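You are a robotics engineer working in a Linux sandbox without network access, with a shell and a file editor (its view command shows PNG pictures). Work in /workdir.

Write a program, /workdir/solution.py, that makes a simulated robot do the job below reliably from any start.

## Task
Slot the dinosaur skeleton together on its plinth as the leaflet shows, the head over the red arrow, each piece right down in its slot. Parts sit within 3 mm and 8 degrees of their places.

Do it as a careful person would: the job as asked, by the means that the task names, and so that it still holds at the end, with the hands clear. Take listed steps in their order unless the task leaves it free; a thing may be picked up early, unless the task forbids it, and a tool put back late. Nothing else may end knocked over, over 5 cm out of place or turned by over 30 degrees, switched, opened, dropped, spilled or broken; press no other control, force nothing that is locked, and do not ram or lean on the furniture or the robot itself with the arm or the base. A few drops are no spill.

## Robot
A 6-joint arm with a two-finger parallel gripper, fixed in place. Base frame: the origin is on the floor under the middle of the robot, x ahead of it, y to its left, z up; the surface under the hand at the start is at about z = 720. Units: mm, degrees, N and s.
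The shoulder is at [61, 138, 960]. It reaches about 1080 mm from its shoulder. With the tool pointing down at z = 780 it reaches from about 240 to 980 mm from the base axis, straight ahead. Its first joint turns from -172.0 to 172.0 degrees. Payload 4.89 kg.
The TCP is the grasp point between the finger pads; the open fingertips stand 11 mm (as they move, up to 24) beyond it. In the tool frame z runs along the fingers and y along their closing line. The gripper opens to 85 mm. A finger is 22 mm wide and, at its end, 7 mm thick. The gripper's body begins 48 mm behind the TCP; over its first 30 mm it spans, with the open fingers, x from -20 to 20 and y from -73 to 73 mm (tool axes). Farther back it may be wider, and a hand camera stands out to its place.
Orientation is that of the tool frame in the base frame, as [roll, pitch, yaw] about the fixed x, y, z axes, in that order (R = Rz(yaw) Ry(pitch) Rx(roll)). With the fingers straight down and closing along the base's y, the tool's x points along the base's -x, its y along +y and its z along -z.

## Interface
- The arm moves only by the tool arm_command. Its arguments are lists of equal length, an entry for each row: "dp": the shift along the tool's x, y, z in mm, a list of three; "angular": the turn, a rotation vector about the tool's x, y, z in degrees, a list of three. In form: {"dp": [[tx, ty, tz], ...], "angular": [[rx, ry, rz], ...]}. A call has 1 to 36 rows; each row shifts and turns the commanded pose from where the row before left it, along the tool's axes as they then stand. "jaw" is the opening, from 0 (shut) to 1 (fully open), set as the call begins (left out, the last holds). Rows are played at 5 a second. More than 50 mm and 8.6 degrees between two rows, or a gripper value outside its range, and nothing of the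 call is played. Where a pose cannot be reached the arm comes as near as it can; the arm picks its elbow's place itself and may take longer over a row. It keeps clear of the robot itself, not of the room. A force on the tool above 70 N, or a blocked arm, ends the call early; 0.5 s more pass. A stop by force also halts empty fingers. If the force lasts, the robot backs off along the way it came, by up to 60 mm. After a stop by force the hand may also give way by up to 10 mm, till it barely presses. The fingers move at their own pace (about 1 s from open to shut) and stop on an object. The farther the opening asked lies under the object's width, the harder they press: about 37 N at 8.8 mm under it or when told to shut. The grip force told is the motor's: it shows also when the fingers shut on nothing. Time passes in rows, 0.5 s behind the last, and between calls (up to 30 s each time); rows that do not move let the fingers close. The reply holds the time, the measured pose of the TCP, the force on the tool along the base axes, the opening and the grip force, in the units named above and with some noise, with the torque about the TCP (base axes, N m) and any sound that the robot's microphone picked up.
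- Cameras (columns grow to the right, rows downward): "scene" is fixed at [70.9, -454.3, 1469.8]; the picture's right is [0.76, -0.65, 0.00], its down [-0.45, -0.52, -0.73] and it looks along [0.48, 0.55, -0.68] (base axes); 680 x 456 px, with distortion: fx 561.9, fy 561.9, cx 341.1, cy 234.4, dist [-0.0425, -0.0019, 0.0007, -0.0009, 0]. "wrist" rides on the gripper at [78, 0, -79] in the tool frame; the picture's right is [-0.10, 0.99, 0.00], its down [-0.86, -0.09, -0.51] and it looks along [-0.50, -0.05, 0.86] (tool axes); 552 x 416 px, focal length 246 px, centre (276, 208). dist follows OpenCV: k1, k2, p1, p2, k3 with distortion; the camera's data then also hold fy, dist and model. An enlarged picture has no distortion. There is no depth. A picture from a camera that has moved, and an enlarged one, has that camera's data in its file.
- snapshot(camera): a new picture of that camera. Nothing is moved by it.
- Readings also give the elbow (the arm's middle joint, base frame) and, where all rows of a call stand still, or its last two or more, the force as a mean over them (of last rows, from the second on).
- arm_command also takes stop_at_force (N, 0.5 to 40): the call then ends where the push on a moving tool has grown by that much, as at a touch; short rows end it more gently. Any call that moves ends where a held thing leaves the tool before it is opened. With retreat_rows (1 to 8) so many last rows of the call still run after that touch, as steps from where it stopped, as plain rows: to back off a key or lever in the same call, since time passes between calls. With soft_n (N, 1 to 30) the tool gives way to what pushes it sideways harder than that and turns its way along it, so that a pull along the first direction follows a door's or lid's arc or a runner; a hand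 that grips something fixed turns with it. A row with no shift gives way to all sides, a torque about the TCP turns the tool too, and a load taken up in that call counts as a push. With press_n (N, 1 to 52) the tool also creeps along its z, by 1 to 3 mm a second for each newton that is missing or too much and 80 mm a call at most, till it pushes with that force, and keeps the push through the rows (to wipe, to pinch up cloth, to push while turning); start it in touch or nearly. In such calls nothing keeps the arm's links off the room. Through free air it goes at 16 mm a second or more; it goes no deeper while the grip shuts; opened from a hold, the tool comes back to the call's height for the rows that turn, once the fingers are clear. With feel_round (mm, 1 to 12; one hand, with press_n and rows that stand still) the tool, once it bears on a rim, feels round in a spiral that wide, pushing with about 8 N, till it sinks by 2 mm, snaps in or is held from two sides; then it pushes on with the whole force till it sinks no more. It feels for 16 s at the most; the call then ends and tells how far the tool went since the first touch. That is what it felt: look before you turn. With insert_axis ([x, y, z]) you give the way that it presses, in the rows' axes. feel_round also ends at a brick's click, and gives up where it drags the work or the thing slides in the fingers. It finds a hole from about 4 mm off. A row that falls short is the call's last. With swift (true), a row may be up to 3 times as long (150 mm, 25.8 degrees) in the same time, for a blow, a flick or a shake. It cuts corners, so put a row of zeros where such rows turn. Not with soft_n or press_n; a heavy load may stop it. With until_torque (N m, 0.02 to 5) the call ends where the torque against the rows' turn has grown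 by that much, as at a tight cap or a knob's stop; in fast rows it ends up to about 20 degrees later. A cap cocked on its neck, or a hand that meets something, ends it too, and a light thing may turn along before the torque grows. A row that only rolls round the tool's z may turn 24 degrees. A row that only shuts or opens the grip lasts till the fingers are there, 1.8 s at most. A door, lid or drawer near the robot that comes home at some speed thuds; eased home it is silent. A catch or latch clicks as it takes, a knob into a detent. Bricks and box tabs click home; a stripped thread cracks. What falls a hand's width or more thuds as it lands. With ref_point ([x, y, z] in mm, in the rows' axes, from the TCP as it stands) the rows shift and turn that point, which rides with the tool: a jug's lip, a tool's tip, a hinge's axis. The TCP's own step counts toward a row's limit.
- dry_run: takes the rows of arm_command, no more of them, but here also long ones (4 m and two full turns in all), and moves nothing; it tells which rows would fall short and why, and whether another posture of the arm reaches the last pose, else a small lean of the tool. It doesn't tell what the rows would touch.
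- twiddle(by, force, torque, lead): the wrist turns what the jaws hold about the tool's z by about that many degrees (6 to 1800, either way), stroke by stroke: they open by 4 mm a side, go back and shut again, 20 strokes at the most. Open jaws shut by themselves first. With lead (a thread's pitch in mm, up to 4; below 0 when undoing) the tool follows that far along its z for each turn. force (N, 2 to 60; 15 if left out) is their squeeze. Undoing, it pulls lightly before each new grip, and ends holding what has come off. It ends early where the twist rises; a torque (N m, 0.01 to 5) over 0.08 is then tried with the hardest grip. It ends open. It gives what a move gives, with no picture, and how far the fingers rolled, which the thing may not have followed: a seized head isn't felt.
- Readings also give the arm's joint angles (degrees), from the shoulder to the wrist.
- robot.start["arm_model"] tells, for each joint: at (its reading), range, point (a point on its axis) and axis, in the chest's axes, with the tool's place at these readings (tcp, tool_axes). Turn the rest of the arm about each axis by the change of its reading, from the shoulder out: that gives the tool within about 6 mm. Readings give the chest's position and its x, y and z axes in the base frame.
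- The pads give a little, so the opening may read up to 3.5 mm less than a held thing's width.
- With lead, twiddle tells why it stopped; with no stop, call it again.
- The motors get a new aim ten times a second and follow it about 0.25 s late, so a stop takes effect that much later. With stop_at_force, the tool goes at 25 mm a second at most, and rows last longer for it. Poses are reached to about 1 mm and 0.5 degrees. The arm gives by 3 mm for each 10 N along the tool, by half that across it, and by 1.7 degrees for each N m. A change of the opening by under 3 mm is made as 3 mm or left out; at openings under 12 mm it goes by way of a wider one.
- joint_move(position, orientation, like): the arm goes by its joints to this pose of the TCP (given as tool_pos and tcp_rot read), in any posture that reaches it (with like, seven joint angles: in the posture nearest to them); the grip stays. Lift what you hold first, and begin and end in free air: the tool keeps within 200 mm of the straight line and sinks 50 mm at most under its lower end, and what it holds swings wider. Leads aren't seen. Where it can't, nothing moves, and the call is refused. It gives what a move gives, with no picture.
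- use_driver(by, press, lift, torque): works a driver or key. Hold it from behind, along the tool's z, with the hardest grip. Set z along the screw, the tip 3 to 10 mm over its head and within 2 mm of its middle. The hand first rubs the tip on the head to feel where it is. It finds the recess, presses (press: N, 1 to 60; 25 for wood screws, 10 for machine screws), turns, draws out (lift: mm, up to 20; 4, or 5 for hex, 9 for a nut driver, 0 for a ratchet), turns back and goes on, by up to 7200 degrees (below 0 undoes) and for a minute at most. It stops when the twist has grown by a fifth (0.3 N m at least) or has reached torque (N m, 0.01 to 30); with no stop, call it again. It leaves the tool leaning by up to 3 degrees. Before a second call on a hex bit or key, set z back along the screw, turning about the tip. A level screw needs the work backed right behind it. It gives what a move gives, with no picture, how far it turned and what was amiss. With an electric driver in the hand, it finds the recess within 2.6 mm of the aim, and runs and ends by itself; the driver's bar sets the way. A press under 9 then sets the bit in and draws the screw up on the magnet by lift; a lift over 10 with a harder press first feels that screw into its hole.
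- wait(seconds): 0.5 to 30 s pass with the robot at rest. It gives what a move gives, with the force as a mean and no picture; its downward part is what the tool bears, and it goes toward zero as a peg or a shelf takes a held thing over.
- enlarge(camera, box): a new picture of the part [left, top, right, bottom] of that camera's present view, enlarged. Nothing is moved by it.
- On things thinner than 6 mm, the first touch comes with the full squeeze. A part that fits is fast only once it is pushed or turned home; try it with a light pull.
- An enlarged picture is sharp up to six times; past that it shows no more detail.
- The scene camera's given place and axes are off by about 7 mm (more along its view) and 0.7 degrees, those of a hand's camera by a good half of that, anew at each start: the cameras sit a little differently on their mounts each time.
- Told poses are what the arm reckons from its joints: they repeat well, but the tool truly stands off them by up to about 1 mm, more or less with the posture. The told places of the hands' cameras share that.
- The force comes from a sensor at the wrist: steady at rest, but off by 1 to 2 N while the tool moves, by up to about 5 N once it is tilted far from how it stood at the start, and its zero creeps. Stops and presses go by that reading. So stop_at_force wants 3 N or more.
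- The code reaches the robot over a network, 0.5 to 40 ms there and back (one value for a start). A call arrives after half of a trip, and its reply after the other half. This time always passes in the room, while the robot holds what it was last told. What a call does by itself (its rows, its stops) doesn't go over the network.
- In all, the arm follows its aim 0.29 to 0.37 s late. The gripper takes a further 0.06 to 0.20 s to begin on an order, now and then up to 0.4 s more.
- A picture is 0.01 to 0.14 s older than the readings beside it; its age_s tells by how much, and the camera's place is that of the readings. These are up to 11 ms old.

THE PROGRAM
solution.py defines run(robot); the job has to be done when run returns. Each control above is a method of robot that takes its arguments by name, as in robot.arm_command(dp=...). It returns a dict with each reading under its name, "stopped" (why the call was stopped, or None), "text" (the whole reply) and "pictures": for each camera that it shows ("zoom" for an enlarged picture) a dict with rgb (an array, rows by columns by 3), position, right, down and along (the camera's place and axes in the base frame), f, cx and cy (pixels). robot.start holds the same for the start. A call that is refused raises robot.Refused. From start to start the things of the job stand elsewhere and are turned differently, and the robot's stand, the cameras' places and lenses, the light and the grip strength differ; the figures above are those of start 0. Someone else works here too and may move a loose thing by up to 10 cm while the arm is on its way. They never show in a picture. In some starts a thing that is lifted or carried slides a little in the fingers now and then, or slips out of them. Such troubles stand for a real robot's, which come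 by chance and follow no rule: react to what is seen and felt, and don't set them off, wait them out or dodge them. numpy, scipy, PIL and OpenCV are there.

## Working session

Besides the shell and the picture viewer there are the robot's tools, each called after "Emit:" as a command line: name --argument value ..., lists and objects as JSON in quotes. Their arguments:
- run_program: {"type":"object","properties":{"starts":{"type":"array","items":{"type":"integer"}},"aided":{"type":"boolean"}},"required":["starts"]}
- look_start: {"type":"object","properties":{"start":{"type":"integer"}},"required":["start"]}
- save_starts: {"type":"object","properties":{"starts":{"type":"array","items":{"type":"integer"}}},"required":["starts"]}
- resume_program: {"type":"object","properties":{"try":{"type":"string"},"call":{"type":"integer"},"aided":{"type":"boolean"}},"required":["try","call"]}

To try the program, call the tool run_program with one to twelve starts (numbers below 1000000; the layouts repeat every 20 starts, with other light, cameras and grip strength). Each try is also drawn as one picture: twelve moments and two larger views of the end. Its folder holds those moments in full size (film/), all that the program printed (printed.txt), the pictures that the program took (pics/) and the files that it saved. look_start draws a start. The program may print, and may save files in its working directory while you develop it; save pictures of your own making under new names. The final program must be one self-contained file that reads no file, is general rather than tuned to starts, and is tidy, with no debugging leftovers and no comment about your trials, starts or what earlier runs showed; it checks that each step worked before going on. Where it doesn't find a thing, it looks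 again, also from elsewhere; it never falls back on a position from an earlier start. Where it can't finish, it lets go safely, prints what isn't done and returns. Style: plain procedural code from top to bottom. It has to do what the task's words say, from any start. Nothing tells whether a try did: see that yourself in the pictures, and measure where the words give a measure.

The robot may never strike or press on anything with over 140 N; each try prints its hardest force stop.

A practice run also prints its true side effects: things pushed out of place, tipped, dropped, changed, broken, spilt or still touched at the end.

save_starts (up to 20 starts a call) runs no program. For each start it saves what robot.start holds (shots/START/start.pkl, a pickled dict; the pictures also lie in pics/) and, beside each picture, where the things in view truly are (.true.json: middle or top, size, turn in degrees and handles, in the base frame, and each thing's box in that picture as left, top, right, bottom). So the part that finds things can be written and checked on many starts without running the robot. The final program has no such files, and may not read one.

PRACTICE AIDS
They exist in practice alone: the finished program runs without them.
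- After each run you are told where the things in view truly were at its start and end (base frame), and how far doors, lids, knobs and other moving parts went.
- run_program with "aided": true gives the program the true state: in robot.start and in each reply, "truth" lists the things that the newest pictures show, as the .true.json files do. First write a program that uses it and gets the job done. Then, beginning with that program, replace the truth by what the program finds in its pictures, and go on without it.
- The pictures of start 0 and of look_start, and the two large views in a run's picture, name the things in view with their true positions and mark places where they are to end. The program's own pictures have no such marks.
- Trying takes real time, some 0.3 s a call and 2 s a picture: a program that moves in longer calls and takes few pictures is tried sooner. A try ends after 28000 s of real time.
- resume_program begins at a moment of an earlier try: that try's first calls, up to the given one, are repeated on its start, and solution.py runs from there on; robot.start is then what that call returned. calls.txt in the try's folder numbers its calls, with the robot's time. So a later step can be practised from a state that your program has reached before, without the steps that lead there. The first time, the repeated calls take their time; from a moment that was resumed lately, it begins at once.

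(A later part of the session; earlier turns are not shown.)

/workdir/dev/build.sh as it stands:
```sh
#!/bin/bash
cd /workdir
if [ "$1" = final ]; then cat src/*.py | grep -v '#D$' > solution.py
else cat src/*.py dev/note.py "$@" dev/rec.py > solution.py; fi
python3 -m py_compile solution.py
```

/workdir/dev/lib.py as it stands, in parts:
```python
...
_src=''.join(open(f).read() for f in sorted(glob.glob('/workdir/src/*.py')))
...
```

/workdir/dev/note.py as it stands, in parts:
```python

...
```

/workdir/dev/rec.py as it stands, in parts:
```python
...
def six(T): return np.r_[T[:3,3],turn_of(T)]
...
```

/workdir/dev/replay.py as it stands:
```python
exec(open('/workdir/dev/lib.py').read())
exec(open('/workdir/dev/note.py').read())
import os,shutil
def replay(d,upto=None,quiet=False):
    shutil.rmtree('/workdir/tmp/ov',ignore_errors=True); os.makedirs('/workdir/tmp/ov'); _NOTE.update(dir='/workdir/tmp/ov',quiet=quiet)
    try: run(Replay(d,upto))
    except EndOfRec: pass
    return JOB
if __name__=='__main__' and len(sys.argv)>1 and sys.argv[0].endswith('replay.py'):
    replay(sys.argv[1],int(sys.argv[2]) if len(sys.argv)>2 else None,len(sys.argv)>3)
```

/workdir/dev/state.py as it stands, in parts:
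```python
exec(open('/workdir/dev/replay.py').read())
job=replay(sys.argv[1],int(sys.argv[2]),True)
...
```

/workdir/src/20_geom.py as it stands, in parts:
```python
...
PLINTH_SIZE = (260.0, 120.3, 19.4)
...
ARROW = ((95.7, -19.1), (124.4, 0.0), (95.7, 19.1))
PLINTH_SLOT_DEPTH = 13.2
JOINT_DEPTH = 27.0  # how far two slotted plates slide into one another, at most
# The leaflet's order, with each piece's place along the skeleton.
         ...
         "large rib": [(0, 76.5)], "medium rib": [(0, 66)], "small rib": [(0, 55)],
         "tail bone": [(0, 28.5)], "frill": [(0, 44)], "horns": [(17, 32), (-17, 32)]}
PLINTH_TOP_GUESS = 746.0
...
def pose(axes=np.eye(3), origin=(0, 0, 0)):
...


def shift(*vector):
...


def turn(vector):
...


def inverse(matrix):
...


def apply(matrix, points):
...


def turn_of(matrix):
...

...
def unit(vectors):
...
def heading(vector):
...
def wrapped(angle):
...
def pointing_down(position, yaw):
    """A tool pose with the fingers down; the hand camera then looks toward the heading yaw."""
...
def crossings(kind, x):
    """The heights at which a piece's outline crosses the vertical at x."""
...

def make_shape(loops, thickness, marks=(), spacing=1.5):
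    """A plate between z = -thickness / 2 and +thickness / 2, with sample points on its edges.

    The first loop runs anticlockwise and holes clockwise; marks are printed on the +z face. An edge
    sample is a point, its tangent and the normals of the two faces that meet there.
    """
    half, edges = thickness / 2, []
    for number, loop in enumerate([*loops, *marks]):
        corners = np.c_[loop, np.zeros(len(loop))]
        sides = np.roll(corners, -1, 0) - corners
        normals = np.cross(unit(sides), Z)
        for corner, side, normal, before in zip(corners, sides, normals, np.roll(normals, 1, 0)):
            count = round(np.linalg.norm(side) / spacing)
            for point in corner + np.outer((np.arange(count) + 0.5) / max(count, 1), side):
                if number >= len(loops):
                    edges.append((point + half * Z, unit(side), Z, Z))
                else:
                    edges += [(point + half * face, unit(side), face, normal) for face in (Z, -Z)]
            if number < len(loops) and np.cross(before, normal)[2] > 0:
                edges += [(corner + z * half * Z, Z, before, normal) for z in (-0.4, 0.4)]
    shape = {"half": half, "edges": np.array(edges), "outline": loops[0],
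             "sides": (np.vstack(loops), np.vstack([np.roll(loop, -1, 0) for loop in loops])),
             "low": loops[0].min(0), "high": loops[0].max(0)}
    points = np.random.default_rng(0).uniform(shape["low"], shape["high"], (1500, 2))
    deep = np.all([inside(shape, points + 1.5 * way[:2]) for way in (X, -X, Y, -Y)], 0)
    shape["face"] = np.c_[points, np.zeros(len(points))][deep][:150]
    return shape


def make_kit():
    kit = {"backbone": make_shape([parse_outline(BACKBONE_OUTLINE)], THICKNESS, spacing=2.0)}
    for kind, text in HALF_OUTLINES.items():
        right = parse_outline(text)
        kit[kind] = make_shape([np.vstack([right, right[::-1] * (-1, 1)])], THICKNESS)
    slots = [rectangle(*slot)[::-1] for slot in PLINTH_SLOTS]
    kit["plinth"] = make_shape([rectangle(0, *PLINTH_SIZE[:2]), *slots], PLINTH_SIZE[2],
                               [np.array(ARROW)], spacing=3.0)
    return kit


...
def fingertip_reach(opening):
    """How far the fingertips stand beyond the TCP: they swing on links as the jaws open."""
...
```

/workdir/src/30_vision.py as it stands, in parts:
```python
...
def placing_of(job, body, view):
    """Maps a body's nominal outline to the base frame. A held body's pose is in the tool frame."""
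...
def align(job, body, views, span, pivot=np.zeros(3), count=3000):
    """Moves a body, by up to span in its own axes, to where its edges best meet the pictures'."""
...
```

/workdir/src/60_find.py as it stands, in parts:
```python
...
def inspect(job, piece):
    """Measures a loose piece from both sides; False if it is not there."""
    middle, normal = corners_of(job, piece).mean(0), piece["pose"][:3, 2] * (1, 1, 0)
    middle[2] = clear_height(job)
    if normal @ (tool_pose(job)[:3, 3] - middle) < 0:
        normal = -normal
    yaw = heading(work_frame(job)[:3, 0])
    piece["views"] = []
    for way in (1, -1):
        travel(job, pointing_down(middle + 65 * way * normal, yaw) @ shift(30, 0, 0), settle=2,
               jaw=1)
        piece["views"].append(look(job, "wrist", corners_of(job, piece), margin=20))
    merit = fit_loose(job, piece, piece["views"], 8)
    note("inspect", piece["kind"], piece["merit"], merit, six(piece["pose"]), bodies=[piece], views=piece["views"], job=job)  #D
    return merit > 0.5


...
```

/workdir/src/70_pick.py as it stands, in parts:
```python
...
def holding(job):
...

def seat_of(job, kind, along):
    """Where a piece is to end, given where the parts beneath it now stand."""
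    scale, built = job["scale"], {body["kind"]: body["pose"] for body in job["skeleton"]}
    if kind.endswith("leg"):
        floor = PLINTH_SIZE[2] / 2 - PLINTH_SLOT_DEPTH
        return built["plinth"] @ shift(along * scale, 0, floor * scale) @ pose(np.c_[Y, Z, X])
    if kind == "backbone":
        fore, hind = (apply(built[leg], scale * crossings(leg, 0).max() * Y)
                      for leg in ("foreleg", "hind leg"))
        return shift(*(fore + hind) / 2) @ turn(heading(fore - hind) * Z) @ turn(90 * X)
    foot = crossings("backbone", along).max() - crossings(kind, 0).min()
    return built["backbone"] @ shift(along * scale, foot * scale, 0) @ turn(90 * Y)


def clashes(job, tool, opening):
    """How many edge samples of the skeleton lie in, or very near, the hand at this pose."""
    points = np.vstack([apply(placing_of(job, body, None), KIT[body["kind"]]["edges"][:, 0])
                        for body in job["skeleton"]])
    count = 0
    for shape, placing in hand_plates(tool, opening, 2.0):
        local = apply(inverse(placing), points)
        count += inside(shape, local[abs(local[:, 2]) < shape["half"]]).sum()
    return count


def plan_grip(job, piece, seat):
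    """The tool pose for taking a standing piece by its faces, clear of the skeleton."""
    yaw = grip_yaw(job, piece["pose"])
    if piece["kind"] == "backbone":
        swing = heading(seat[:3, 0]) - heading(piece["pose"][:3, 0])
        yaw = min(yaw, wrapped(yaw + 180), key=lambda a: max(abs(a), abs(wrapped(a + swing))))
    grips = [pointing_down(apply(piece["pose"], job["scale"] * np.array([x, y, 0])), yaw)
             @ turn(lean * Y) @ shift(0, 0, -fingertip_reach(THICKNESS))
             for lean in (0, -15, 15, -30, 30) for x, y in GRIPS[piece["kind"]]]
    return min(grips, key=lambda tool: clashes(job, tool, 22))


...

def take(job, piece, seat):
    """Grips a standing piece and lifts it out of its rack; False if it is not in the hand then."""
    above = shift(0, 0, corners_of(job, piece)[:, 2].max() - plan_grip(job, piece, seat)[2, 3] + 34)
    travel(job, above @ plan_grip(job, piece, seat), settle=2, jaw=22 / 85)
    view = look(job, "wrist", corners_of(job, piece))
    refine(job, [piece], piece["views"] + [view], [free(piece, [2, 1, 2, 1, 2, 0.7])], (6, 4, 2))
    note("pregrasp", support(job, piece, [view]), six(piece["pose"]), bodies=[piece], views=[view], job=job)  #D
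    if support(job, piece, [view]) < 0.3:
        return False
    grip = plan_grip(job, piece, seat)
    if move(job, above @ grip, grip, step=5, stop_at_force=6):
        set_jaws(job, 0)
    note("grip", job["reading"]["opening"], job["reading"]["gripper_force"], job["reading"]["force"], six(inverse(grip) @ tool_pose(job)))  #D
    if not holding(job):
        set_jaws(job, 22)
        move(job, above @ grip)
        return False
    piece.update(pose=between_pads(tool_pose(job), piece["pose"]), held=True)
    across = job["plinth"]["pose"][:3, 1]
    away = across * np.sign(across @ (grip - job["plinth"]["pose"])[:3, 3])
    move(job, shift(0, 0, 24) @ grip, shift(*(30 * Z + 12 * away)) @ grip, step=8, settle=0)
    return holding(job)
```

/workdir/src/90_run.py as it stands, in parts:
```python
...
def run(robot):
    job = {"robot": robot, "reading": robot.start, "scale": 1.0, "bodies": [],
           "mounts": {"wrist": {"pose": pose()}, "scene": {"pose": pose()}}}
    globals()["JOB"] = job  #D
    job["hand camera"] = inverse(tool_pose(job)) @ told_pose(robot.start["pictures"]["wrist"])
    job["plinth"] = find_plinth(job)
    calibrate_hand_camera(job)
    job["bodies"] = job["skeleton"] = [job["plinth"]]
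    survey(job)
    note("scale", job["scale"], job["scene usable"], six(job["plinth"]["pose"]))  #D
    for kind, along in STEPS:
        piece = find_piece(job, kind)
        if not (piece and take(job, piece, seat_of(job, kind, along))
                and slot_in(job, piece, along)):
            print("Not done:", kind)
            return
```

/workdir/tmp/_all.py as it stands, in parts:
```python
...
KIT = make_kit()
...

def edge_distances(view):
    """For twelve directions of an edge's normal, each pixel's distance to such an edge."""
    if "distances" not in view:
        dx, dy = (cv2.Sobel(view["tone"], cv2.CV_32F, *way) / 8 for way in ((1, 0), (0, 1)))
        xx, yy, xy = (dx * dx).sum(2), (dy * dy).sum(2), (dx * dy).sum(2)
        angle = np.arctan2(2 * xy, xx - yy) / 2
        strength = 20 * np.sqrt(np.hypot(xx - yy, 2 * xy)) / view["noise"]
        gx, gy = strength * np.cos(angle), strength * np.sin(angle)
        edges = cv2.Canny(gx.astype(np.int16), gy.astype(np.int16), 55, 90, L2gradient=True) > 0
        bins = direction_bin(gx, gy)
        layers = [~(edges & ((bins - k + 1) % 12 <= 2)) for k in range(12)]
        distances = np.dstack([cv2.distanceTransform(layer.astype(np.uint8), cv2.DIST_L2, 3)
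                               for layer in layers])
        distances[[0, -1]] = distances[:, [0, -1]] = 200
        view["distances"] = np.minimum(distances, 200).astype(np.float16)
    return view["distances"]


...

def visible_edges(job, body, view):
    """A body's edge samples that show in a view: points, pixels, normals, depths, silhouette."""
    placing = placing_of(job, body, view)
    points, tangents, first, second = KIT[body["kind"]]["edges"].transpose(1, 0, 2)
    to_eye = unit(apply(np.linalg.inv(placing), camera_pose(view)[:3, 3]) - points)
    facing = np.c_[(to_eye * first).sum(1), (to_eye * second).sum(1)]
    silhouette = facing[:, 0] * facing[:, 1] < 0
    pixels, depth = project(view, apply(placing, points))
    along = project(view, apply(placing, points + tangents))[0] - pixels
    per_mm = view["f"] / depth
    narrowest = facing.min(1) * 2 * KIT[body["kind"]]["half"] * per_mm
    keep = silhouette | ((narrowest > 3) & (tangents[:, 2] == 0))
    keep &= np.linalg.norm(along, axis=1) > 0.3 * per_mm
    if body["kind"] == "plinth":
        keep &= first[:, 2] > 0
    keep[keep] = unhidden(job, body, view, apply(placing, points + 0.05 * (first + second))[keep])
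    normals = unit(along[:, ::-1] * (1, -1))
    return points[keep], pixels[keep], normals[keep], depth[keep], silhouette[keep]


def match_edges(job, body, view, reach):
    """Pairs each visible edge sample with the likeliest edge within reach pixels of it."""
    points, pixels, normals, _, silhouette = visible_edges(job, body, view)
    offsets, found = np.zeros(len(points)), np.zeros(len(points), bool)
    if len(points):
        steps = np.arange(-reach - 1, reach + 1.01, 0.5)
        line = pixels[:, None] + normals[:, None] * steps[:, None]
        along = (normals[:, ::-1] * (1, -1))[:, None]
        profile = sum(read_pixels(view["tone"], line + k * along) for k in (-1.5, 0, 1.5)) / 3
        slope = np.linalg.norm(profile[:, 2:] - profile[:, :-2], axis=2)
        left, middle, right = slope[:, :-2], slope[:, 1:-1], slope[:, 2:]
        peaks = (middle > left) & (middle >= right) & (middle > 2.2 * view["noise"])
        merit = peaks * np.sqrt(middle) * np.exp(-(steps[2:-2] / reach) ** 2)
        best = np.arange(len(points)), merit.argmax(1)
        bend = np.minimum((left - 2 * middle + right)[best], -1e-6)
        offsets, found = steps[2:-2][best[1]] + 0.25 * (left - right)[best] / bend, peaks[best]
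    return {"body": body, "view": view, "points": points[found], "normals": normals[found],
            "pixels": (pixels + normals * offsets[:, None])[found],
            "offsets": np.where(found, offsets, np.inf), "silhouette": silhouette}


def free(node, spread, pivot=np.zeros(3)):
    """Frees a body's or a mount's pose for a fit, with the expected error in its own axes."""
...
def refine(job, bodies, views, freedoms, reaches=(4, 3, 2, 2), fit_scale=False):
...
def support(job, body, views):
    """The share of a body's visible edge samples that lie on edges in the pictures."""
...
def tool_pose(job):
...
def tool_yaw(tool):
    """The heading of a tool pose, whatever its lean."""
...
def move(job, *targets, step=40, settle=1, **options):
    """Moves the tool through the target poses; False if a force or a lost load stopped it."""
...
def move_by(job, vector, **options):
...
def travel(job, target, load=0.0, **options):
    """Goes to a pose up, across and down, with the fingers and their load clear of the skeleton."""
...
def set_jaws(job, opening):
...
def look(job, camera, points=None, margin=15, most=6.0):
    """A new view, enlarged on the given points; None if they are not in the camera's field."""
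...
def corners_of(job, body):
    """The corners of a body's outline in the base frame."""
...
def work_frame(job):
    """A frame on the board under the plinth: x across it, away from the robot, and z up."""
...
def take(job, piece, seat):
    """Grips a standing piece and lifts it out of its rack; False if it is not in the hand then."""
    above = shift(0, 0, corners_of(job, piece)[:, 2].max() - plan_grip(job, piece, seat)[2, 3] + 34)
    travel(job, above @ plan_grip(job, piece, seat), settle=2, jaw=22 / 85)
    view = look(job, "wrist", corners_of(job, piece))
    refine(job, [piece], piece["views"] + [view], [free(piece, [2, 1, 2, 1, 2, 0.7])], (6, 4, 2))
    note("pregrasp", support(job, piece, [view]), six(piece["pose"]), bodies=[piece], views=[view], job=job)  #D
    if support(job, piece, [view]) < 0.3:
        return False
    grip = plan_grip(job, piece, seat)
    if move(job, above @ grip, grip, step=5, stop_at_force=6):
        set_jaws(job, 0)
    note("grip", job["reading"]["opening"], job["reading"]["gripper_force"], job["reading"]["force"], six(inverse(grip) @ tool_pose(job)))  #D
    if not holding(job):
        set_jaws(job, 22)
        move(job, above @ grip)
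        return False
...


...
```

View /workdir/tmp/m.png

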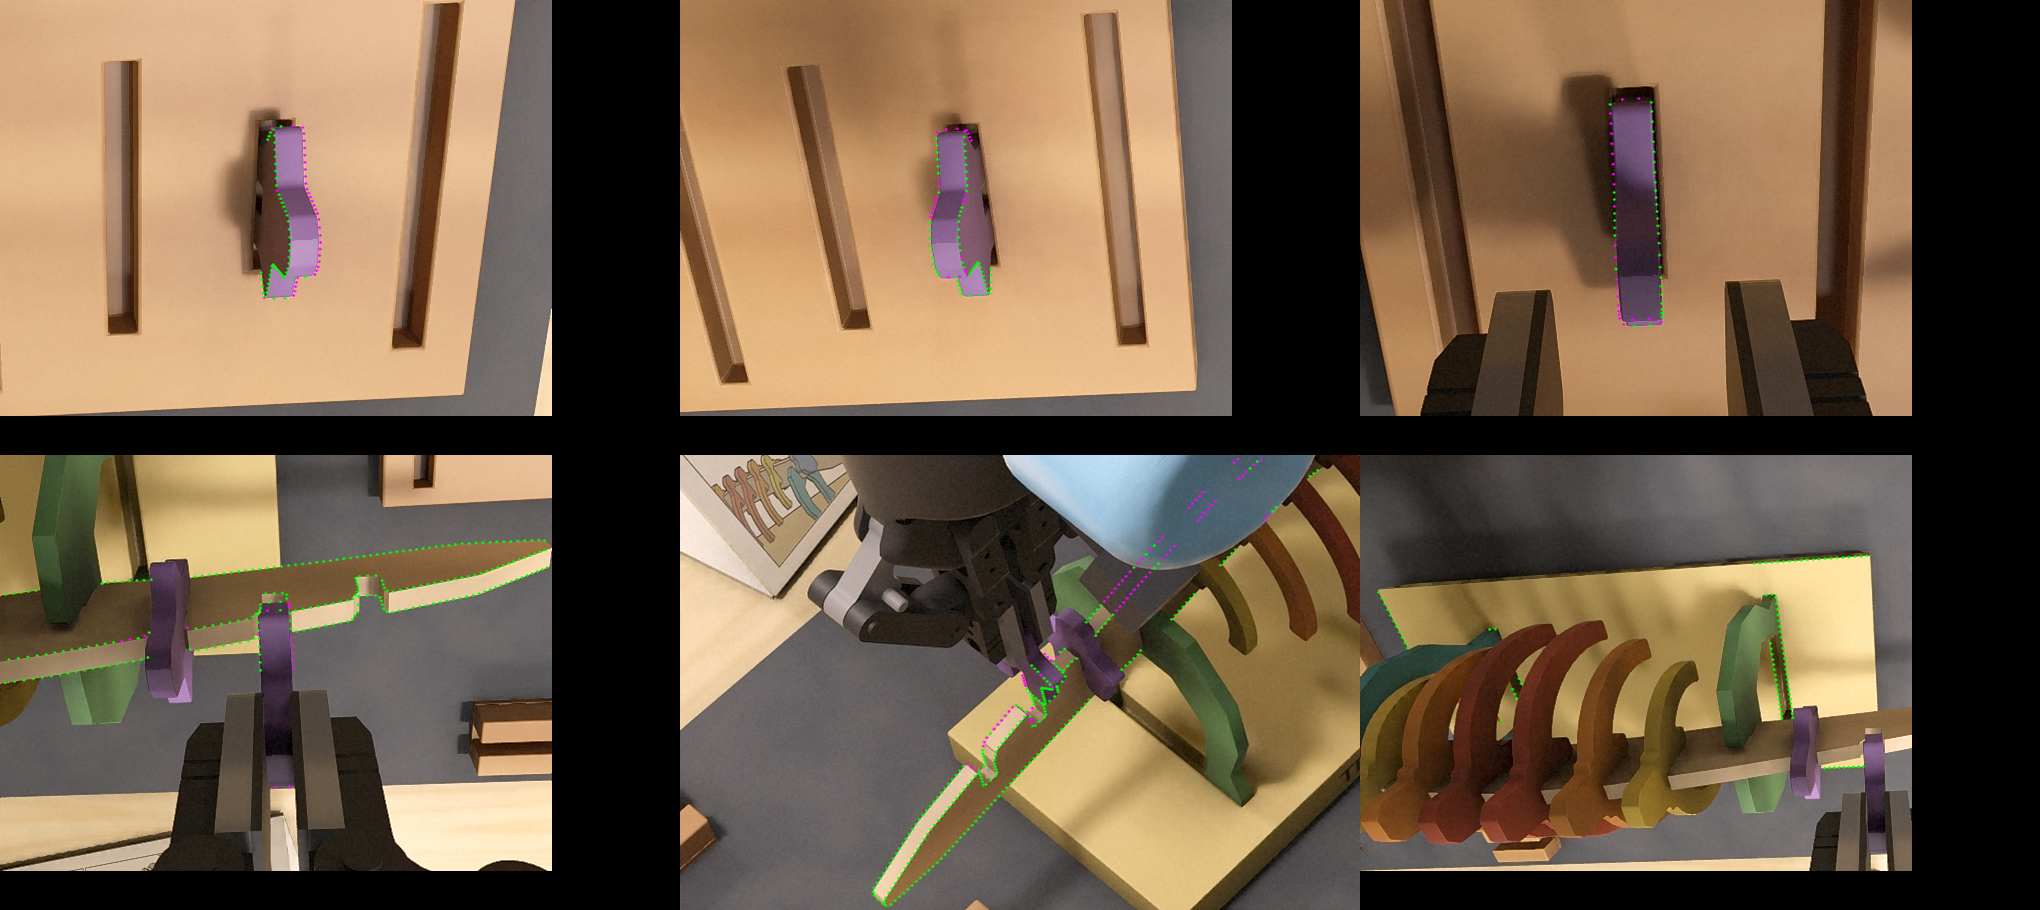

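```bash
cd /workdir && cat > dev/t7.py <<'EOF'
exec(open('/workdir/dev/replay.py').read())
got=[]
_note=note
def note(*a,bodies=None,views=None,**k):
    if a[0]=='pregrasp': p=bodies[0]; got.append((dict(p),[{k:v for k,v in w.items() if k not in('distances','hsv')} for w in p['views']+views]))
job=replay('019_start5',360,True)
job['bodies']=[]
E0={k:KIT[k]['edges'].copy() for k in KIT}; H0={k:KIT[k]['half'] for k in KIT}
import inspect as _i
src=_src[_src.index('def visible_edges'):_src.index('def match_edges')].replace('0.05 * (first + second)','0.5 * (first + second)'); exec(src)
for a in (0,0.1,0.2,0.3):
  for b in (0,0.15,0.3):
    S=[];Zs=[]
    for p,v in got:
        k=p['kind']; e=E0[k].copy(); face=abs(e[:,2,2])>0.5
        e[face,0]-=a*e[face,2]+b*e[face,3]; KIT[k]['edges']=e
        q=dict(p); refine(job,[q],v,[free(q,[2,2,2,1,2,1])],(3,2,2))
        S.append([support(job,q,v[:2]),support(job,q,v[2:])]); Zs.append(q['pose'][2,3])
    print(a,b,np.mean(S,0),np.array(S)[:,0],np.round(np.array(Zs)-727.5,1))
EOF
python3 dev/t7.py
```

```text
0 0 [0.69 0.83] [0.59 0.72 0.9  0.69 0.7  0.66 0.69 0.68 0.67 0.72 0.6 ] [ 0.8  0.2 27.5 -0.8  1.1  0.5  0.8  0.3  0.6 -0.5 -0.2]
0 0.15 [0.73 0.83] [0.66 0.75 0.9  0.74 0.76 0.74 0.73 0.72 0.7  0.72 0.61] [ 0.8  0.3 27.6 -0.7  1.2  0.7  1.   0.3  0.6 -0.4  0. ]
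0 0.3 [0.78 0.84] [0.84 0.81 0.91 0.79 0.8  0.78 0.75 0.75 0.79 0.8  0.61] [ 0.9  0.4 27.7 -0.6  1.3  0.9  1.   0.3  0.6 -0.3  0.1]
0.1 0 [0.84 0.83] [0.84 0.86 0.9  0.8  0.85 0.87 0.78 0.84 0.86 0.85 0.76] [ 0.4  0.  27.5 -1.   0.9  0.5  0.6 -0.1  0.2 -0.4 -0.3]
0.1 0.15 [0.9  0.84] [0.95 0.93 0.91 0.85 0.95 0.9  0.83 0.91 0.89 0.9  0.88] [ 0.6  0.1 27.6 -0.8  1.   0.7  0.7 -0.   0.3 -0.3 -0.2]
0.1 0.3 [0.9  0.84] [0.92 0.96 0.91 0.86 0.96 0.9  0.83 0.92 0.87 0.88 0.88] [ 0.7  0.3 27.6 -0.7  1.   0.8  0.8  0.1  0.4 -0.1 -0.1]
0.2 0 [0.92 0.78] [0.96 0.94 0.91 0.86 0.96 0.9  0.89 0.93 0.9  0.95 0.91] [ 0.4 -0.  27.4 -0.9  0.7  0.4  0.5 -0.3  0.  -0.4 -0.3]
0.2 0.15 [0.92 0.78] [0.95 0.97 0.9  0.87 0.97 0.9  0.9  0.92 0.92 0.94 0.91] [ 0.6  0.1 27.4 -0.8  0.8  0.6  0.6 -0.1  0.1 -0.3 -0.2]
0.2 0.3 [0.88 0.78] [0.94 0.95 0.89 0.84 0.97 0.85 0.85 0.88 0.88 0.85 0.83] [ 0.7  0.3 27.5 -0.7  1.   0.7  0.7  0.1  0.3 -0.1 -0.1]
0.3 0 [0.88 0.64] [0.95 0.92 0.87 0.84 0.94 0.83 0.86 0.87 0.91 0.85 0.85] [ 0.5 -0.1 27.2 -0.9  0.6  0.3  0.4 -0.5 -0.1 -0.4 -0.3]
0.3 0.15 [0.85 0.64] [0.94 0.92 0.87 0.81 0.93 0.76 0.83 0.87 0.84 0.78 0.79] [ 0.7  0.  27.2 -0.8  0.7  0.4  0.6 -0.3  0.1 -0.3 -0.2]
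0.3 0.3 [0.79 0.63] [0.87 0.82 0.86 0.73 0.92 0.71 0.76 0.78 0.78 0.67 0.76] [ 0.9  0.3 27.3 -0.8  0.9  0.5  0.8 -0.1  0.3 -0.2 -0. ]
```

```bash
cd /workdir && python3 - <<'EOF'
s=open('src/20_geom.py').read()
s=s.replace('''def make_shape(loops, thickness, marks=(), spacing=1.5):''','''def make_shape(loops, thickness, marks=(), spacing=1.5, bevel=0.14):''')
s=s.replace('''                    edges += [(point + half * face, unit(side), face, normal) for face in (Z, -Z)]''','''                    edges += [(point + half * face - bevel * (face + normal), unit(side), face,
                               normal) for face in (Z, -Z)]''')
s=s.replace("[np.array(ARROW)], spacing=3.0)","[np.array(ARROW)], spacing=3.0, bevel=0)")
s=s.replace('"horns": [(17, 32), (-17, 32)]','"horns": [(14, 30), (-14, 30)]')
s=s.replace('''JOINT_DEPTH =''','''LEG_PLACE = 77.0
JOINT_DEPTH =''')
open('src/20_geom.py','w').write(s)
s=open('src/30_vision.py').read()
s=s.replace("0.05 * (first + second)","0.25 * (first + second)")
open('src/30_vision.py','w').write(s)
s=open('src/60_find.py').read()
s=s.replace("middle + 65 * way * normal","middle + 85 * way * normal").replace("return merit > 0.5","return merit > 0.6")
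open('src/60_find.py','w').write(s)
s=open('src/70_pick.py').read()
a=s.index('def seat_of'); b=s.index('def clashes')
s=s[:a]+'''def seat_of(job, piece):
    """Where a piece is to end, given where the parts beneath it now stand."""
    kind, along, scale = piece["kind"], piece["along"], job["scale"]
    built = {body["kind"]: body["pose"] for body in job["skeleton"]}
    floor = built["plinth"] @ shift(0, 0, (PLINTH_SIZE[2] / 2 - PLINTH_SLOT_DEPTH) * scale)
    if kind in LEGS:
        return floor @ shift(along * scale, 0, 0) @ pose(np.c_[Y, Z, X])
    if kind == "backbone":
        hip = scale * crossings("foreleg", 0).max()
        fore, hind = (apply(built[leg], hip * Y)[:2] for leg in LEGS)
        return (shift(*(fore + hind) / 2, floor[2, 3] + hip) @ turn(heading(fore - hind) * Z)
                @ turn(90 * X))
    foot = crossings("backbone", along).max() - crossings(kind, 0).min()
    return built["backbone"] @ shift(along * scale, foot * scale, 0) @ turn(90 * Y)


'''+s[b:]
s=s.replace("def plan_grip(job, piece, seat)","def plan_grip(job, piece)").replace("plan_grip(job, piece, seat)","plan_grip(job, piece)").replace("def take(job, piece, seat)","def take(job, piece)")
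s=s.replace("heading(seat[:3, 0])","heading(seat_of(job, piece)[:3, 0])")
open('src/70_pick.py','w').write(s)
s=open('src/20_geom.py').read()
s=s.replace("LEG_PLACE = 77.0",'LEGS, LEG_PLACE = ("foreleg", "hind leg"), 77.0')
open('src/20_geom.py','w').write(s)
EOF
cat > src/80_place.py <<'EOF'


# ---------------------------------------------------------------- measuring the skeleton

def both_views(job, points, margin):
    cameras = ["wrist", "scene"] if job["scene usable"] else ["wrist"]
    return [view for view in (look(job, camera, points, margin) for camera in cameras) if view]


def carry_along(job, number, before):
    """Moves the later parts of the skeleton as this part has moved from the pose before."""
    for body in job["skeleton"][number + 1:]:
        body["pose"] = job["skeleton"][number]["pose"] @ inverse(before) @ body["pose"]


def locate_plinth(job):
    """Measures the plinth anew, since it stands loose; False if it does not show near its place."""
    plinth, before = job["plinth"], job["plinth"]["pose"]
    views = both_views(job, corners_of(job, plinth), 20)
    align(job, plinth, views, [8, 8, 0, 0, 0, 3], count=1500)
    refine(job, [plinth], views, [free(plinth, [3, 3, 0.3, 0.01, 0.01, 2]),
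                                  free(job["mounts"]["scene"], [0.4, 0.4, 0.4, 1e-3, 1e-3, 1e-3])])
    carry_along(job, 0, before)
    note("plinth", [support(job, plinth, [v]) for v in views], six(inverse(before) @ plinth["pose"])[[0, 1, 2, 5]], bodies=[plinth], views=views, job=job)  #D
    return support(job, plinth, views) > 0.5


def follow_backbone(job, views, along):
    """Refits the backbone, which rocks on the nearer leg when it is pushed on beyond that leg."""
    backbone = job["skeleton"][3]
    before, hip = backbone["pose"], np.sign(along) * LEG_PLACE * job["scale"] * X
    align(job, backbone, views, [2, 0, 0, 0, 0, 5], hip, count=400)
    refine(job, [backbone], views, [free(backbone, [1.5, 0.03, 0.5, 0.5, 0.05, 2], hip)], (4, 2, 2))
    carry_along(job, 3, before)
    note(None, bodies=[backbone], views=views, job=job)  #D


def measure_joint(job, piece):
    """Measures how the piece sits in the fingers, and the parts beneath that it slots into."""
    bearers = job["skeleton"][1:3] if piece["kind"] == "backbone" else job["skeleton"][3:4]
    corners = corners_of(job, piece)
    views = both_views(job, np.vstack([corners, corners - 35 * Z]), 20)
    pads = apply(inverse(piece["pose"]), 15 * Z)
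    _b = [b["pose"] for b in [piece] + bearers]  #D
    align(job, piece, views[1:], [5, 5, 0, 0, 0, 8], pads)
    freedoms = [free(piece, [3, 3, 0.3, 0.3, 0.15, 3], pads)]
    freedoms += [free(body, [0.5, 0.2, 0.3, 0.8, 0.15, 0.15]) for body in bearers]
    refine(job, [piece] + bearers, views, freedoms, (6, 4, 3, 2, 2))
    for b, b0 in zip([piece] + bearers, _b): note("joint", b["kind"], [support(job, b, [v]) for v in views], six(inverse(b0) @ b["pose"]))  #D
    note(None, bodies=[piece] + bearers, views=views, job=job)  #D


def gap_to_seat(job, piece, x=0.0):
    """How far a piece, at the place x on its outline, still stands above its seat."""
    placing = placing_of(job, piece, {"tool": tool_pose(job)})
    return apply(inverse(seat_of(job, piece)) @ placing, x * X)[1]


# ---------------------------------------------------------------- slotting a piece in

def tool_for(job, piece, height):
    """The tool pose that holds a piece so far over its seat; a symmetric one may face either way."""
    place = seat_of(job, piece) @ shift(0, height, 0)
    turns = (0,) if piece["kind"] == "backbone" else (0, 180)
    ahead = heading(work_frame(job)[:3, 0])
    return min((place @ turn(angle * Y) @ inverse(piece["pose"]) for angle in turns),
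               key=lambda tool: abs(wrapped(tool_yaw(tool) - ahead)))


def _state(job, piece, what):  #D
    seat = seat_of(job, piece); j = crossings(piece["kind"], 0).min() * (piece["kind"] not in LEGS) * Y  #D
    note("  " + what, apply(inverse(seat) @ tool_pose(job) @ piece["pose"], j) - j, np.array(job["reading"]["force"]) @ seat[:3, :3], np.degrees(seat[2, 2]), (job["reading"]["stopped"] or "")[:50])  #D
def enter_plinth(job, piece):
    """Gets a leg's feet into their slot, which has no lead-in; False if they stay on its rim.

    The leg leans, so that the low edge of its feet dips into the slot. Under a light push it slides
    up to the slot's wall and is then righted.
    """
    rim = PLINTH_SLOT_DEPTH * job["scale"]
    mouth = tool_for(job, piece, rim + 1.5) @ piece["pose"]
    rows = [(-1.8, 10)] * 5 + [(offset, 10) for offset in np.linspace(-1.2, 4, 9)]
    rows += zip(np.linspace(4, 0.5, 11), np.linspace(10, 0, 11))
    poses = [mouth @ shift(0, 0, offset) @ turn(lean * X) @ inverse(piece["pose"])
             for offset, lean in rows]
    move(job, poses[0], step=5)
    move(job, *poses[1:], settle=3, press_n=4.5)
    _state(job, piece, "enter")  #D
    return gap_to_seat(job, piece) < rim - 1.5


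def enter_joint(job, piece):
    """Lowers the held piece halfway into its joint; False if it meets the rim instead."""
    move(job, tool_for(job, piece, JOINT_DEPTH + 3), step=5)
    move(job, tool_for(job, piece, 13), step=1.5, stop_at_force=12)
    _state(job, piece, "enter")  #D
    return gap_to_seat(job, piece) < 18


def push_home(job, piece, idle_force):
    """Pushes the held piece down its tight slot in short strokes, until it bears on its seat.

    The hand gives way to side loads, and leans with the backbone where the push rocks that.
    """
    last_gap = last_push = np.inf
    for _ in range(20):
        rocks = abs(piece["along"]) > LEG_PLACE
        if rocks:
            follow_backbone(job, [look(job, "wrist")], piece["along"])
        _state(job, piece, "push")  #D
        gap, load = gap_to_seat(job, piece), job["reading"]["force"] - idle_force
        bears = gap < 1.5 and last_gap - gap < 0.4 and load[2] > last_push + 1
        if bears or gap < -1.2 or load[2] > (18 if rocks else 25) or not holding(job):
            return
        tool, seat = tool_pose(job), seat_of(job, piece)
        foot, across = (tool @ piece["pose"])[:3, 3], seat[:3, 0]
        lean = rocks * across * (across @ turn_of(tool_for(job, piece, gap) @ inverse(tool)))
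        stroke = np.clip(0.2 * load, -0.8, 0.8) * (1, 1, 0) - np.clip(gap, 1.2, 2.5) * seat[:3, 1]
        move(job, shift(*(foot + stroke)) @ turn(lean) @ shift(*-foot) @ tool)
        last_gap, last_push = gap, load[2]


def slot_in(job, piece):
    """Carries the held piece to its slot, pushes it home and lets go; False if it is not in."""
    hover = JOINT_DEPTH + 14
    load = tool_pose(job)[2, 3] - corners_of(job, piece)[:, 2].min() - 20
    job["bodies"] = job["skeleton"] + [piece]
    travel(job, tool_for(job, piece, hover), load, settle=2)
    for _ in range(3):
        if not holding(job):
            note("LOST", job["reading"]["text"])  #D
            break
        idle_force = np.array(job["reading"]["force"])
        locate_plinth(job)
        measure_joint(job, piece)
        if (enter_plinth if piece["kind"] in LEGS else enter_joint)(job, piece):
            push_home(job, piece, idle_force)
            piece.update(pose=tool_pose(job) @ piece["pose"], held=False)
            job["skeleton"].append(piece)
            set_jaws(job, 10 if piece["kind"].endswith("rib") else 13)
            move_by(job, 45 * piece["pose"][:3, 1], step=8, settle=2)
            break
        move(job, tool_for(job, piece, hover), step=5, settle=2)
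    job["bodies"] = job["skeleton"]
    return not piece["held"]


# ---------------------------------------------------------------- checking and pressing home

def proud_joints(job, piece):
    """The joints of a placed piece, and of the backbone, that are not right down: (part, x, gap)."""
    locate_plinth(job)
    parts = [piece] + [body for body in job["skeleton"][3:4] if body is not piece]
    views = both_views(job, np.vstack([corners_of(job, part) for part in parts]), 15)
    if abs(piece["along"]) > LEG_PLACE:
        follow_backbone(job, views, piece["along"])
    for backbone in job["skeleton"][3:4]:
        before = backbone["pose"]
        refine(job, [backbone], views, [free(backbone, [1.5, 1.5, 0.2, 0.8, 0.1, 1])])
        carry_along(job, 3, before)
    if piece["kind"] != "backbone":
        slot = crossings(piece["kind"], 0).min() * job["scale"] * (piece["kind"] not in LEGS) * Y
        refine(job, [piece], views, [free(piece, [0.3, 2, 0.5, 1.5, 1.5, 1.5], slot)])
    joints = [(part, x, gap_to_seat(job, part, x)) for part in parts
              for x in ((-LEG_PLACE, LEG_PLACE) if part["kind"] == "backbone" else (0,))]
    note("CHECK", piece["kind"], [j[2] for j in joints], [support(job, p, views) for p in parts], bodies=parts, views=views, job=job)  #D
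    return [joint for joint in joints if joint[2] > 1.5]


def press_down(job, part, x, gap):
    """Presses on a part's top, above one of its joints, with the shut fingertips."""
    top = max(crossings(part["kind"], x + side).max() for side in (-6, 0, 6))
    point = apply(placing_of(job, part, None), (x, top, 0))
    tool = pointing_down(point + fingertip_reach(0) * Z, heading(work_frame(job)[:3, 0]))
    force = 14 if abs(part["along"]) > LEG_PLACE else 25
    travel(job, shift(0, 0, 7) @ tool, jaw=0)
    move(job, shift(0, 0, -gap - 12) @ tool, step=1.5, stop_at_force=force)
    note("  press", part["kind"], x, gap, (tool - tool_pose(job))[2, 3], job["reading"]["force"], (job["reading"]["stopped"] or "")[:50])  #D
    move(job, shift(0, 0, 35) @ tool, step=8, settle=2)


def make_sure(job, piece):
    """Looks whether a placed piece and the backbone are right down, and presses what is not."""
    for _ in range(4):
        proud = proud_joints(job, piece)
        if not proud:
            return True
        press_down(job, *proud[0])
    return not proud_joints(job, piece)
EOF
python3 - <<'EOF'
s=open('/workdir/src/90_run.py').read()
a=s.index('        if not (piece and')
s=s[:a]+'''        if piece:
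            piece["along"] = along
        if not (piece and take(job, piece) and slot_in(job, piece)):
            print("Not done:", kind)
            return
        make_sure(job, piece)
'''
open('/workdir/src/90_run.py','w').write(s)
EOF
dev/build.sh
```

```text
(no output)
```

Emit:
run_program --starts '[5]' --aided true

```text
start 5: the program ran to its end; ended at 812 s after 656 calls; force stops 0; side effects: none; picture: runs/020_start5/film.png
truly, at the start (base frame, mm): hind leg piece middle [564.0, 99.0, 782.0], turned 87.0 degrees; foreleg piece middle [541.0, -311.0, 782.0], turned 87.0 degrees; backbone middle [713.0, -65.0, 758.0], turned 98.0 degrees; small rib middle [570.0, 200.0, 762.0], turned 87.0 degrees; medium rib middle [538.0, -379.0, 768.0], turned 87.0 degrees; large rib middle [568.0, 166.0, 773.0], turned 87.0 degrees; large rib middle [511.0, -450.0, 772.0], turned 93.0 degrees; medium rib middle [574.0, 267.0, 768.0], turned 87.0 degrees; small rib middle [543.0, -278.0, 762.0], turned 87.0 degrees; tail bone middle [566.0, 133.0, 748.0], turned 87.0 degrees; tail bone middle [572.0, 234.0, 748.0], turned 87.0 degrees; tail bone middle [536.0, -413.0, 748.0], turned 87.0 degrees; neck frill middle [676.0, -394.0, 763.0], turned 87.0 degrees; horn piece middle [538.0, -345.0, 755.0], turned 87.0 degrees; dinosaur plinth middle [603.0, -92.0, 734.0], turned -93.0 degrees; black work board middle [598.0, -92.0, 728.0], turned -93.0 degrees
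truly, at the end (base frame, mm): hind leg piece middle [609.0, -13.0, 785.0], turned 86.0 degrees; foreleg piece middle [600.0, -175.0, 785.0], turned 87.0 degrees; backbone middle [602.0, -96.0, 843.0], turned -92.0 degrees; small rib middle [604.0, -48.0, 862.0], turned 88.0 degrees; medium rib middle [601.0, -134.0, 844.0], turned 89.0 degrees; large rib middle [602.0, -112.0, 845.0], turned 88.0 degrees; large rib middle [602.0, -91.0, 849.0], turned 88.0 degrees; medium rib middle [603.0, -69.0, 856.0], turned 87.0 degrees; small rib middle [600.0, -156.0, 842.0], turned 88.0 degrees; tail bone middle [605.0, 4.0, 870.0], turned 88.0 degrees; tail bone middle [606.0, 57.0, 863.0], turned 88.0 degrees; tail bone middle [606.0, 31.0, 867.0], turned 89.0 degrees; neck frill middle [600.0, -216.0, 849.0], turned 88.0 degrees; horn piece middle [598.0, -243.0, 838.0], turned 90.0 degrees; dinosaur plinth middle [604.0, -93.0, 734.0], turned -93.0 degrees; black work board middle [599.0, -92.0, 728.0], turned -93.0 degrees
cpu 94
```

```bash
cd /workdir && d=$(ls -d runs/* | tail -1); grep -e CHECK -e inspect $d/notes.txt | cut -c1-70; awk '/inspect tail/{f=1} f' $d/notes.txt | grep -v -e inspect -e pregr -e plinth -e grip | cut -c1-110
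```

```text
36 inspect foreleg 0.70 0.95 [541.83 -311.75 727.93 89.91 -2.45 -2.45]
59 CHECK foreleg [0.62] [0.88]
63 inspect hind leg 0.89 0.95 [564.56 98.60 727.86 89.99 -2.49 -2.43]
88 CHECK hind leg [0.36] [0.89]
92 inspect backbone 0.78 0.89 [713.00 -60.09 754.64 65.33 75.62 75.32]
119 CHECK backbone [0.50 -0.18] [0.85]
123 inspect large rib 0.89 0.90 [512.92 -450.06 726.70 6.17 -126.69 -1
148 CHECK large rib [-0.06 0.42 0.63] [0.96 0.94]
152 inspect large rib 0.82 0.94 [568.36 166.06 728.13 89.97 -2.57 -2.4
177 CHECK large rib [-0.31 0.58 1.64] [0.97 0.95]
184 CHECK large rib [-0.20 0.37 0.64] [0.93 0.93]
188 inspect medium rib 0.83 0.86 [573.83 267.11 728.51 90.09 -2.36 -2.
214 CHECK medium rib [0.29 0.26 0.47] [0.96 0.92]
232 inspect medium rib 0.69 0.86 [538.00 -379.18 727.80 89.97 -2.51 -2
258 CHECK medium rib [0.06 0.39 0.49] [0.95 0.95]
262 inspect small rib 0.82 0.90 [570.45 199.75 727.74 90.05 -2.58 -2.3
288 CHECK small rib [0.18 0.21 0.35] [0.93 0.92]
292 inspect small rib 0.71 0.92 [543.85 -278.10 727.75 3.23 125.70 125
317 CHECK small rib [-0.33 0.40 0.69] [0.92 0.96]
321 inspect tail bone 0.78 0.92 [566.82 132.26 727.61 89.88 -2.17 -2.7
356 CHECK tail bone [-0.48 0.16 0.26] [0.84 0.81]
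374 inspect tail bone 0.69 0.88 [536.53 -412.98 727.62 3.51 125.87 125
423 CHECK tail bone [-1.30 -0.64 21.27] [0.78 0.53]
430 CHECK tail bone [-0.29 -0.04 24.53] [0.81 0.77]
437 CHECK tail bone [-0.28 0.66 26.95] [0.81 0.90]
444 CHECK tail bone [-0.27 0.87 27.11] [0.80 0.90]
451 CHECK tail bone [-0.33 0.95 27.06] [0.81 0.92]
469 inspect tail bone 0.63 0.86 [572.68 233.25 727.19 89.90 -2.22 -2.6
506 CHECK tail bone [-0.72 0.53 27.55] [0.70 0.61]
513 CHECK tail bone [-0.54 0.74 5.27] [0.43 0.64]
520 CHECK tail bone [-0.72 1.63 2.39] [0.86 0.83]
527 CHECK tail bone [-0.83 0.97 0.74] [0.91 0.80]
531 inspect frill 0.88 0.84 [675.85 -395.00 727.33 89.92 -2.22 -2.69]
566 CHECK frill [-0.47 1.63 0.65] [0.92 0.95]
573 CHECK frill [-0.69 0.86 0.73] [0.72 0.83]
577 inspect horns 0.64 0.87 [537.44 -345.31 727.50 4.44 126.24 126.19]
628 CHECK horns [-0.64 27.50 0.64] [0.51 0.35]
635 CHECK horns [-0.75 15.35 -0.45] [0.42 0.51]
642 CHECK horns [-0.43 17.72 -0.42] [0.41 0.51]
649 CHECK horns [-0.33 19.25 -0.40] [0.51 0.56]
656 CHECK horns [-0.71 21.66 -0.50] [0.63 0.60]
331 joint tail bone [0.77 0.88] [-0.32 0.64 0.10 -0.10 -0.00 0.53]
331 joint backbone [0.96 0.80] [0.02 -0.08 0.11 -0.08 -0.07 0.01]
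333   enter [0.33 14.65 -0.10] [-0.64 4.70 -0.06] 0.11 
334   push [0.25 14.89 1.18] [-0.63 4.70 -0.01] 0.62 
336   push [-0.42 12.21 1.16] [0.26 4.91 -0.24] 0.87 
338   push [-0.36 10.00 1.18] [0.47 4.90 -0.06] 0.83 
340   push [-0.08 9.37 1.23] [-0.62 9.31 -0.91] 0.96 
342   push [0.04 4.59 -0.02] [1.23 4.39 0.69] 0.77 
344   push [0.07 1.97 0.20] [0.29 5.20 0.07] 0.93 
346   push [0.02 0.27 0.17] [0.19 4.80 0.16] 0.90 
348   push [0.12 -0.27 0.74] [-0.43 7.20 -0.15] 1.01 
350   push [0.15 -0.29 0.85] [-0.96 10.22 -0.94] 1.16 
356 CHECK tail bone [-0.48 0.16 0.26] [0.84 0.81]
384 joint tail bone [0.71 0.88] [0.23 0.10 -0.06 0.03 0.00 0.40]
384 joint backbone [0.95 0.76] [0.05 -0.03 0.25 -0.21 -0.04 -0.09]
386   enter [-0.13 14.91 -0.47] [-0.29 3.90 -0.69] -0.05 
387   push [0.01 15.52 0.52] [-0.26 3.91 -0.65] 0.60 
389   push [0.25 12.30 1.70] [0.02 3.52 -1.15] 0.80 
391   push [0.33 10.31 1.43] [0.21 4.02 -1.17] 0.70 
393   push [0.67 9.01 1.79] [-0.09 5.83 -1.26] 1.34 
395   push [0.58 8.84 1.78] [-0.74 8.71 -2.26] 2.64 
397   push [0.70 8.55 1.39] [-0.68 9.69 -3.21] 4.51 
399   push [0.75 8.14 0.93] [-1.03 9.50 -2.61] 6.98 
401   push [0.32 4.06 0.08] [0.19 3.05 -0.24] 7.06 
403   push [0.22 1.76 0.43] [1.06 3.61 -0.70] 7.35 
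405   push [0.36 -0.33 0.08] [0.35 3.82 -0.74] 7.28 
407   push [0.20 -0.78 0.33] [-0.16 5.15 -0.83] 7.41 
409   push [0.06 -0.51 0.16] [-0.11 5.96 -1.34] 8.37 
411   push [0.72 -1.18 0.09] [-0.22 6.38 -1.16] 9.41 
413   push [0.21 -1.03 0.08] [0.18 7.04 -0.62] 10.59 
415   push [0.38 -0.89 -0.25] [-0.11 7.35 -0.59] 11.06 
417   push [0.65 -1.24 0.04] [-0.11 8.51 -0.19] 11.53 
423 CHECK tail bone [-1.30 -0.64 21.27] [0.78 0.53]
425   press backbone 77.00 21.27 -3.15 [0.10 0.70 1.70] stopped in row 12: the force on the tool changed b
430 CHECK tail bone [-0.29 -0.04 24.53] [0.81 0.77]
432   press backbone 77.00 24.53 -0.69 [0.70 0.80 2.20] stopped in row 14: the force on the tool changed b
437 CHECK tail bone [-0.28 0.66 26.95] [0.81 0.90]
439   press backbone 77.00 26.95 1.63 [-0.20 0.80 2.10] stopped in row 15: the force on the tool changed b
444 CHECK tail bone [-0.27 0.87 27.11] [0.80 0.90]
446   press backbone 77.00 27.11 2.09 [-0.20 0.50 2.00] stopped in row 16: the force on the tool changed b
451 CHECK tail bone [-0.33 0.95 27.06] [0.81 0.92]
479 joint tail bone [0.86 0.65] [-0.17 0.20 0.32 -0.09 0.03 0.00]
479 joint backbone [0.93 0.80] [0.01 -0.16 0.21 -0.15 -0.12 0.01]
481   enter [0.32 14.24 -0.39] [0.26 3.42 0.33] 9.46 
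482   push [0.33 17.22 0.73] [0.27 3.40 0.46] 11.58 
484   push [0.14 14.68 0.74] [0.84 3.53 0.03] 11.62 
486   push [0.72 12.16 0.75] [0.31 3.66 -0.31] 11.48 
488   push [0.63 10.32 0.69] [0.05 3.58 0.01] 11.64 
490   push [0.65 8.35 0.42] [-0.07 3.40 -0.61] 11.99 
492   push [0.50 5.18 0.17] [0.42 3.69 1.04] 11.87 
494   push [0.39 3.07 0.28] [0.15 3.67 0.14] 12.01 
496   push [0.85 0.00 0.33] [0.29 3.59 0.52] 11.89 
498   push [0.61 -0.50 0.46] [0.15 3.53 -0.18] 12.20 
500   push [0.94 -0.80 0.58] [0.07 4.92 0.03] 12.33 
506 CHECK tail bone [-0.72 0.53 27.55] [0.70 0.61]
508   press backbone 77.00 27.55 25.22 [0.40 -0.70 3.00] stopped in row 30: the force on the tool changed b
513 CHECK tail bone [-0.54 0.74 5.27] [0.43 0.64]
515   press backbone 77.00 5.27 4.98 [0.20 -0.30 2.40] stopped in row 18: the force on the tool changed b
520 CHECK tail bone [-0.72 1.63 2.39] [0.86 0.83]
522   press backbone -77.00 1.63 3.23 [-4.30 2.50 24.50] 
527 CHECK tail bone [-0.83 0.97 0.74] [0.91 0.80]
541 joint frill [0.82 0.92] [0.06 1.05 0.51 -0.23 -0.04 0.20]
541 joint backbone [0.94 0.91] [0.11 -0.11 -0.04 -0.14 -0.03 0.18]
543   enter [-0.67 15.46 0.53] [-1.03 4.96 -0.15] 0.09 
544   push [-0.46 15.68 0.26] [-1.01 4.96 -0.18] -0.25 
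546   push [-0.59 13.37 -0.15] [0.04 5.01 0.67] -0.23 
548   push [-0.27 11.98 -0.10] [0.15 8.42 1.52] -0.41 
550   push [0.07 8.22 0.32] [0.32 5.22 0.43] -0.43 
552   push [0.13 6.48 0.16] [1.48 5.46 -0.24] -0.54 
554   push [-0.11 3.63 0.07] [-0.23 5.29 -0.45] -0.59 
556   push [0.07 1.08 0.27] [-0.07 5.51 0.74] -0.51 
558   push [0.27 -0.31 0.17] [-0.72 5.07 -0.42] -0.49 
560   push [0.32 -0.60 0.40] [0.26 7.02 0.41] -0.50 
566 CHECK frill [-0.47 1.63 0.65] [0.92 0.95]
568   press backbone -77.00 1.63 2.30 [-0.20 -0.30 2.40] stopped in row 15: the force on the tool changed b
573 CHECK frill [-0.69 0.86 0.73] [0.72 0.83]
587 joint horns [0.65 0.87] [-0.11 0.04 -0.10 0.05 0.03 -0.12]
587 joint backbone [0.96 0.89] [0.03 0.02 0.03 -0.05 -0.03 0.16]
589   enter [-1.08 16.01 0.57] [0.77 5.03 1.36] 0.11 
590   push [-0.44 18.41 -0.82] [0.83 5.07 1.16] -2.13 
592   push [-0.02 18.16 -0.77] [-1.04 7.21 1.84] -4.05 
594   push [-0.46 17.85 -0.42] [-0.88 8.68 3.20] -4.92 
596   push [0.10 17.90 -0.92] [-0.32 9.03 3.05] -6.89 
598   push [-0.18 16.33 -0.83] [-0.44 9.51 2.29] -8.12 
600   push [0.01 16.57 -0.75] [-0.15 7.97 2.37] -10.59 
602   push [-0.03 15.58 -0.61] [0.00 9.45 2.24] -11.55 
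604   push [-0.15 13.14 -0.19] [-0.36 9.78 2.89] -11.64 
606   push [-0.53 11.14 -0.48] [-0.48 9.48 2.64] -12.32 
608   push [-0.51 9.91 -0.07] [-0.10 10.63 2.10] -12.66 
610   push [-0.35 9.03 0.18] [-0.88 11.75 2.40] -13.21 
612   push [-0.45 8.55 0.03] [-0.87 12.88 1.55] -14.39 
614   push [-0.98 7.95 -0.15] [-0.81 14.95 1.82] -15.64 
616   push [-0.88 2.43 0.33] [-0.32 9.99 0.31] -14.41 
618   push [-1.26 0.49 0.20] [-0.12 9.84 -0.36] -14.83 
620   push [-1.39 -0.76 -0.08] [0.06 10.11 -0.19] -15.14 
622   push [-1.35 -1.40 0.35] [-0.39 9.96 -0.32] -15.11 
628 CHECK horns [-0.64 27.50 0.64] [0.51 0.35]
630   press backbone -77.00 27.50 2.27 [0.70 -0.20 1.60] stopped in row 15: the force on the tool changed b
635 CHECK horns [-0.75 15.35 -0.45] [0.42 0.51]
637   press backbone -77.00 15.35 -9.63 [0.90 -0.90 1.90] stopped in row 9: the force on the tool changed by
642 CHECK horns [-0.43 17.72 -0.42] [0.41 0.51]
644   press backbone -77.00 17.72 -7.39 [0.20 -0.80 1.90] stopped in row 9: the force on the tool changed by
649 CHECK horns [-0.33 19.25 -0.40] [0.51 0.56]
651   press backbone -77.00 19.25 -5.96 [-0.30 0.10 2.20] stopped in row 10: the force on the tool changed b
656 CHECK horns [-0.71 21.66 -0.50] [0.63 0.60]
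```

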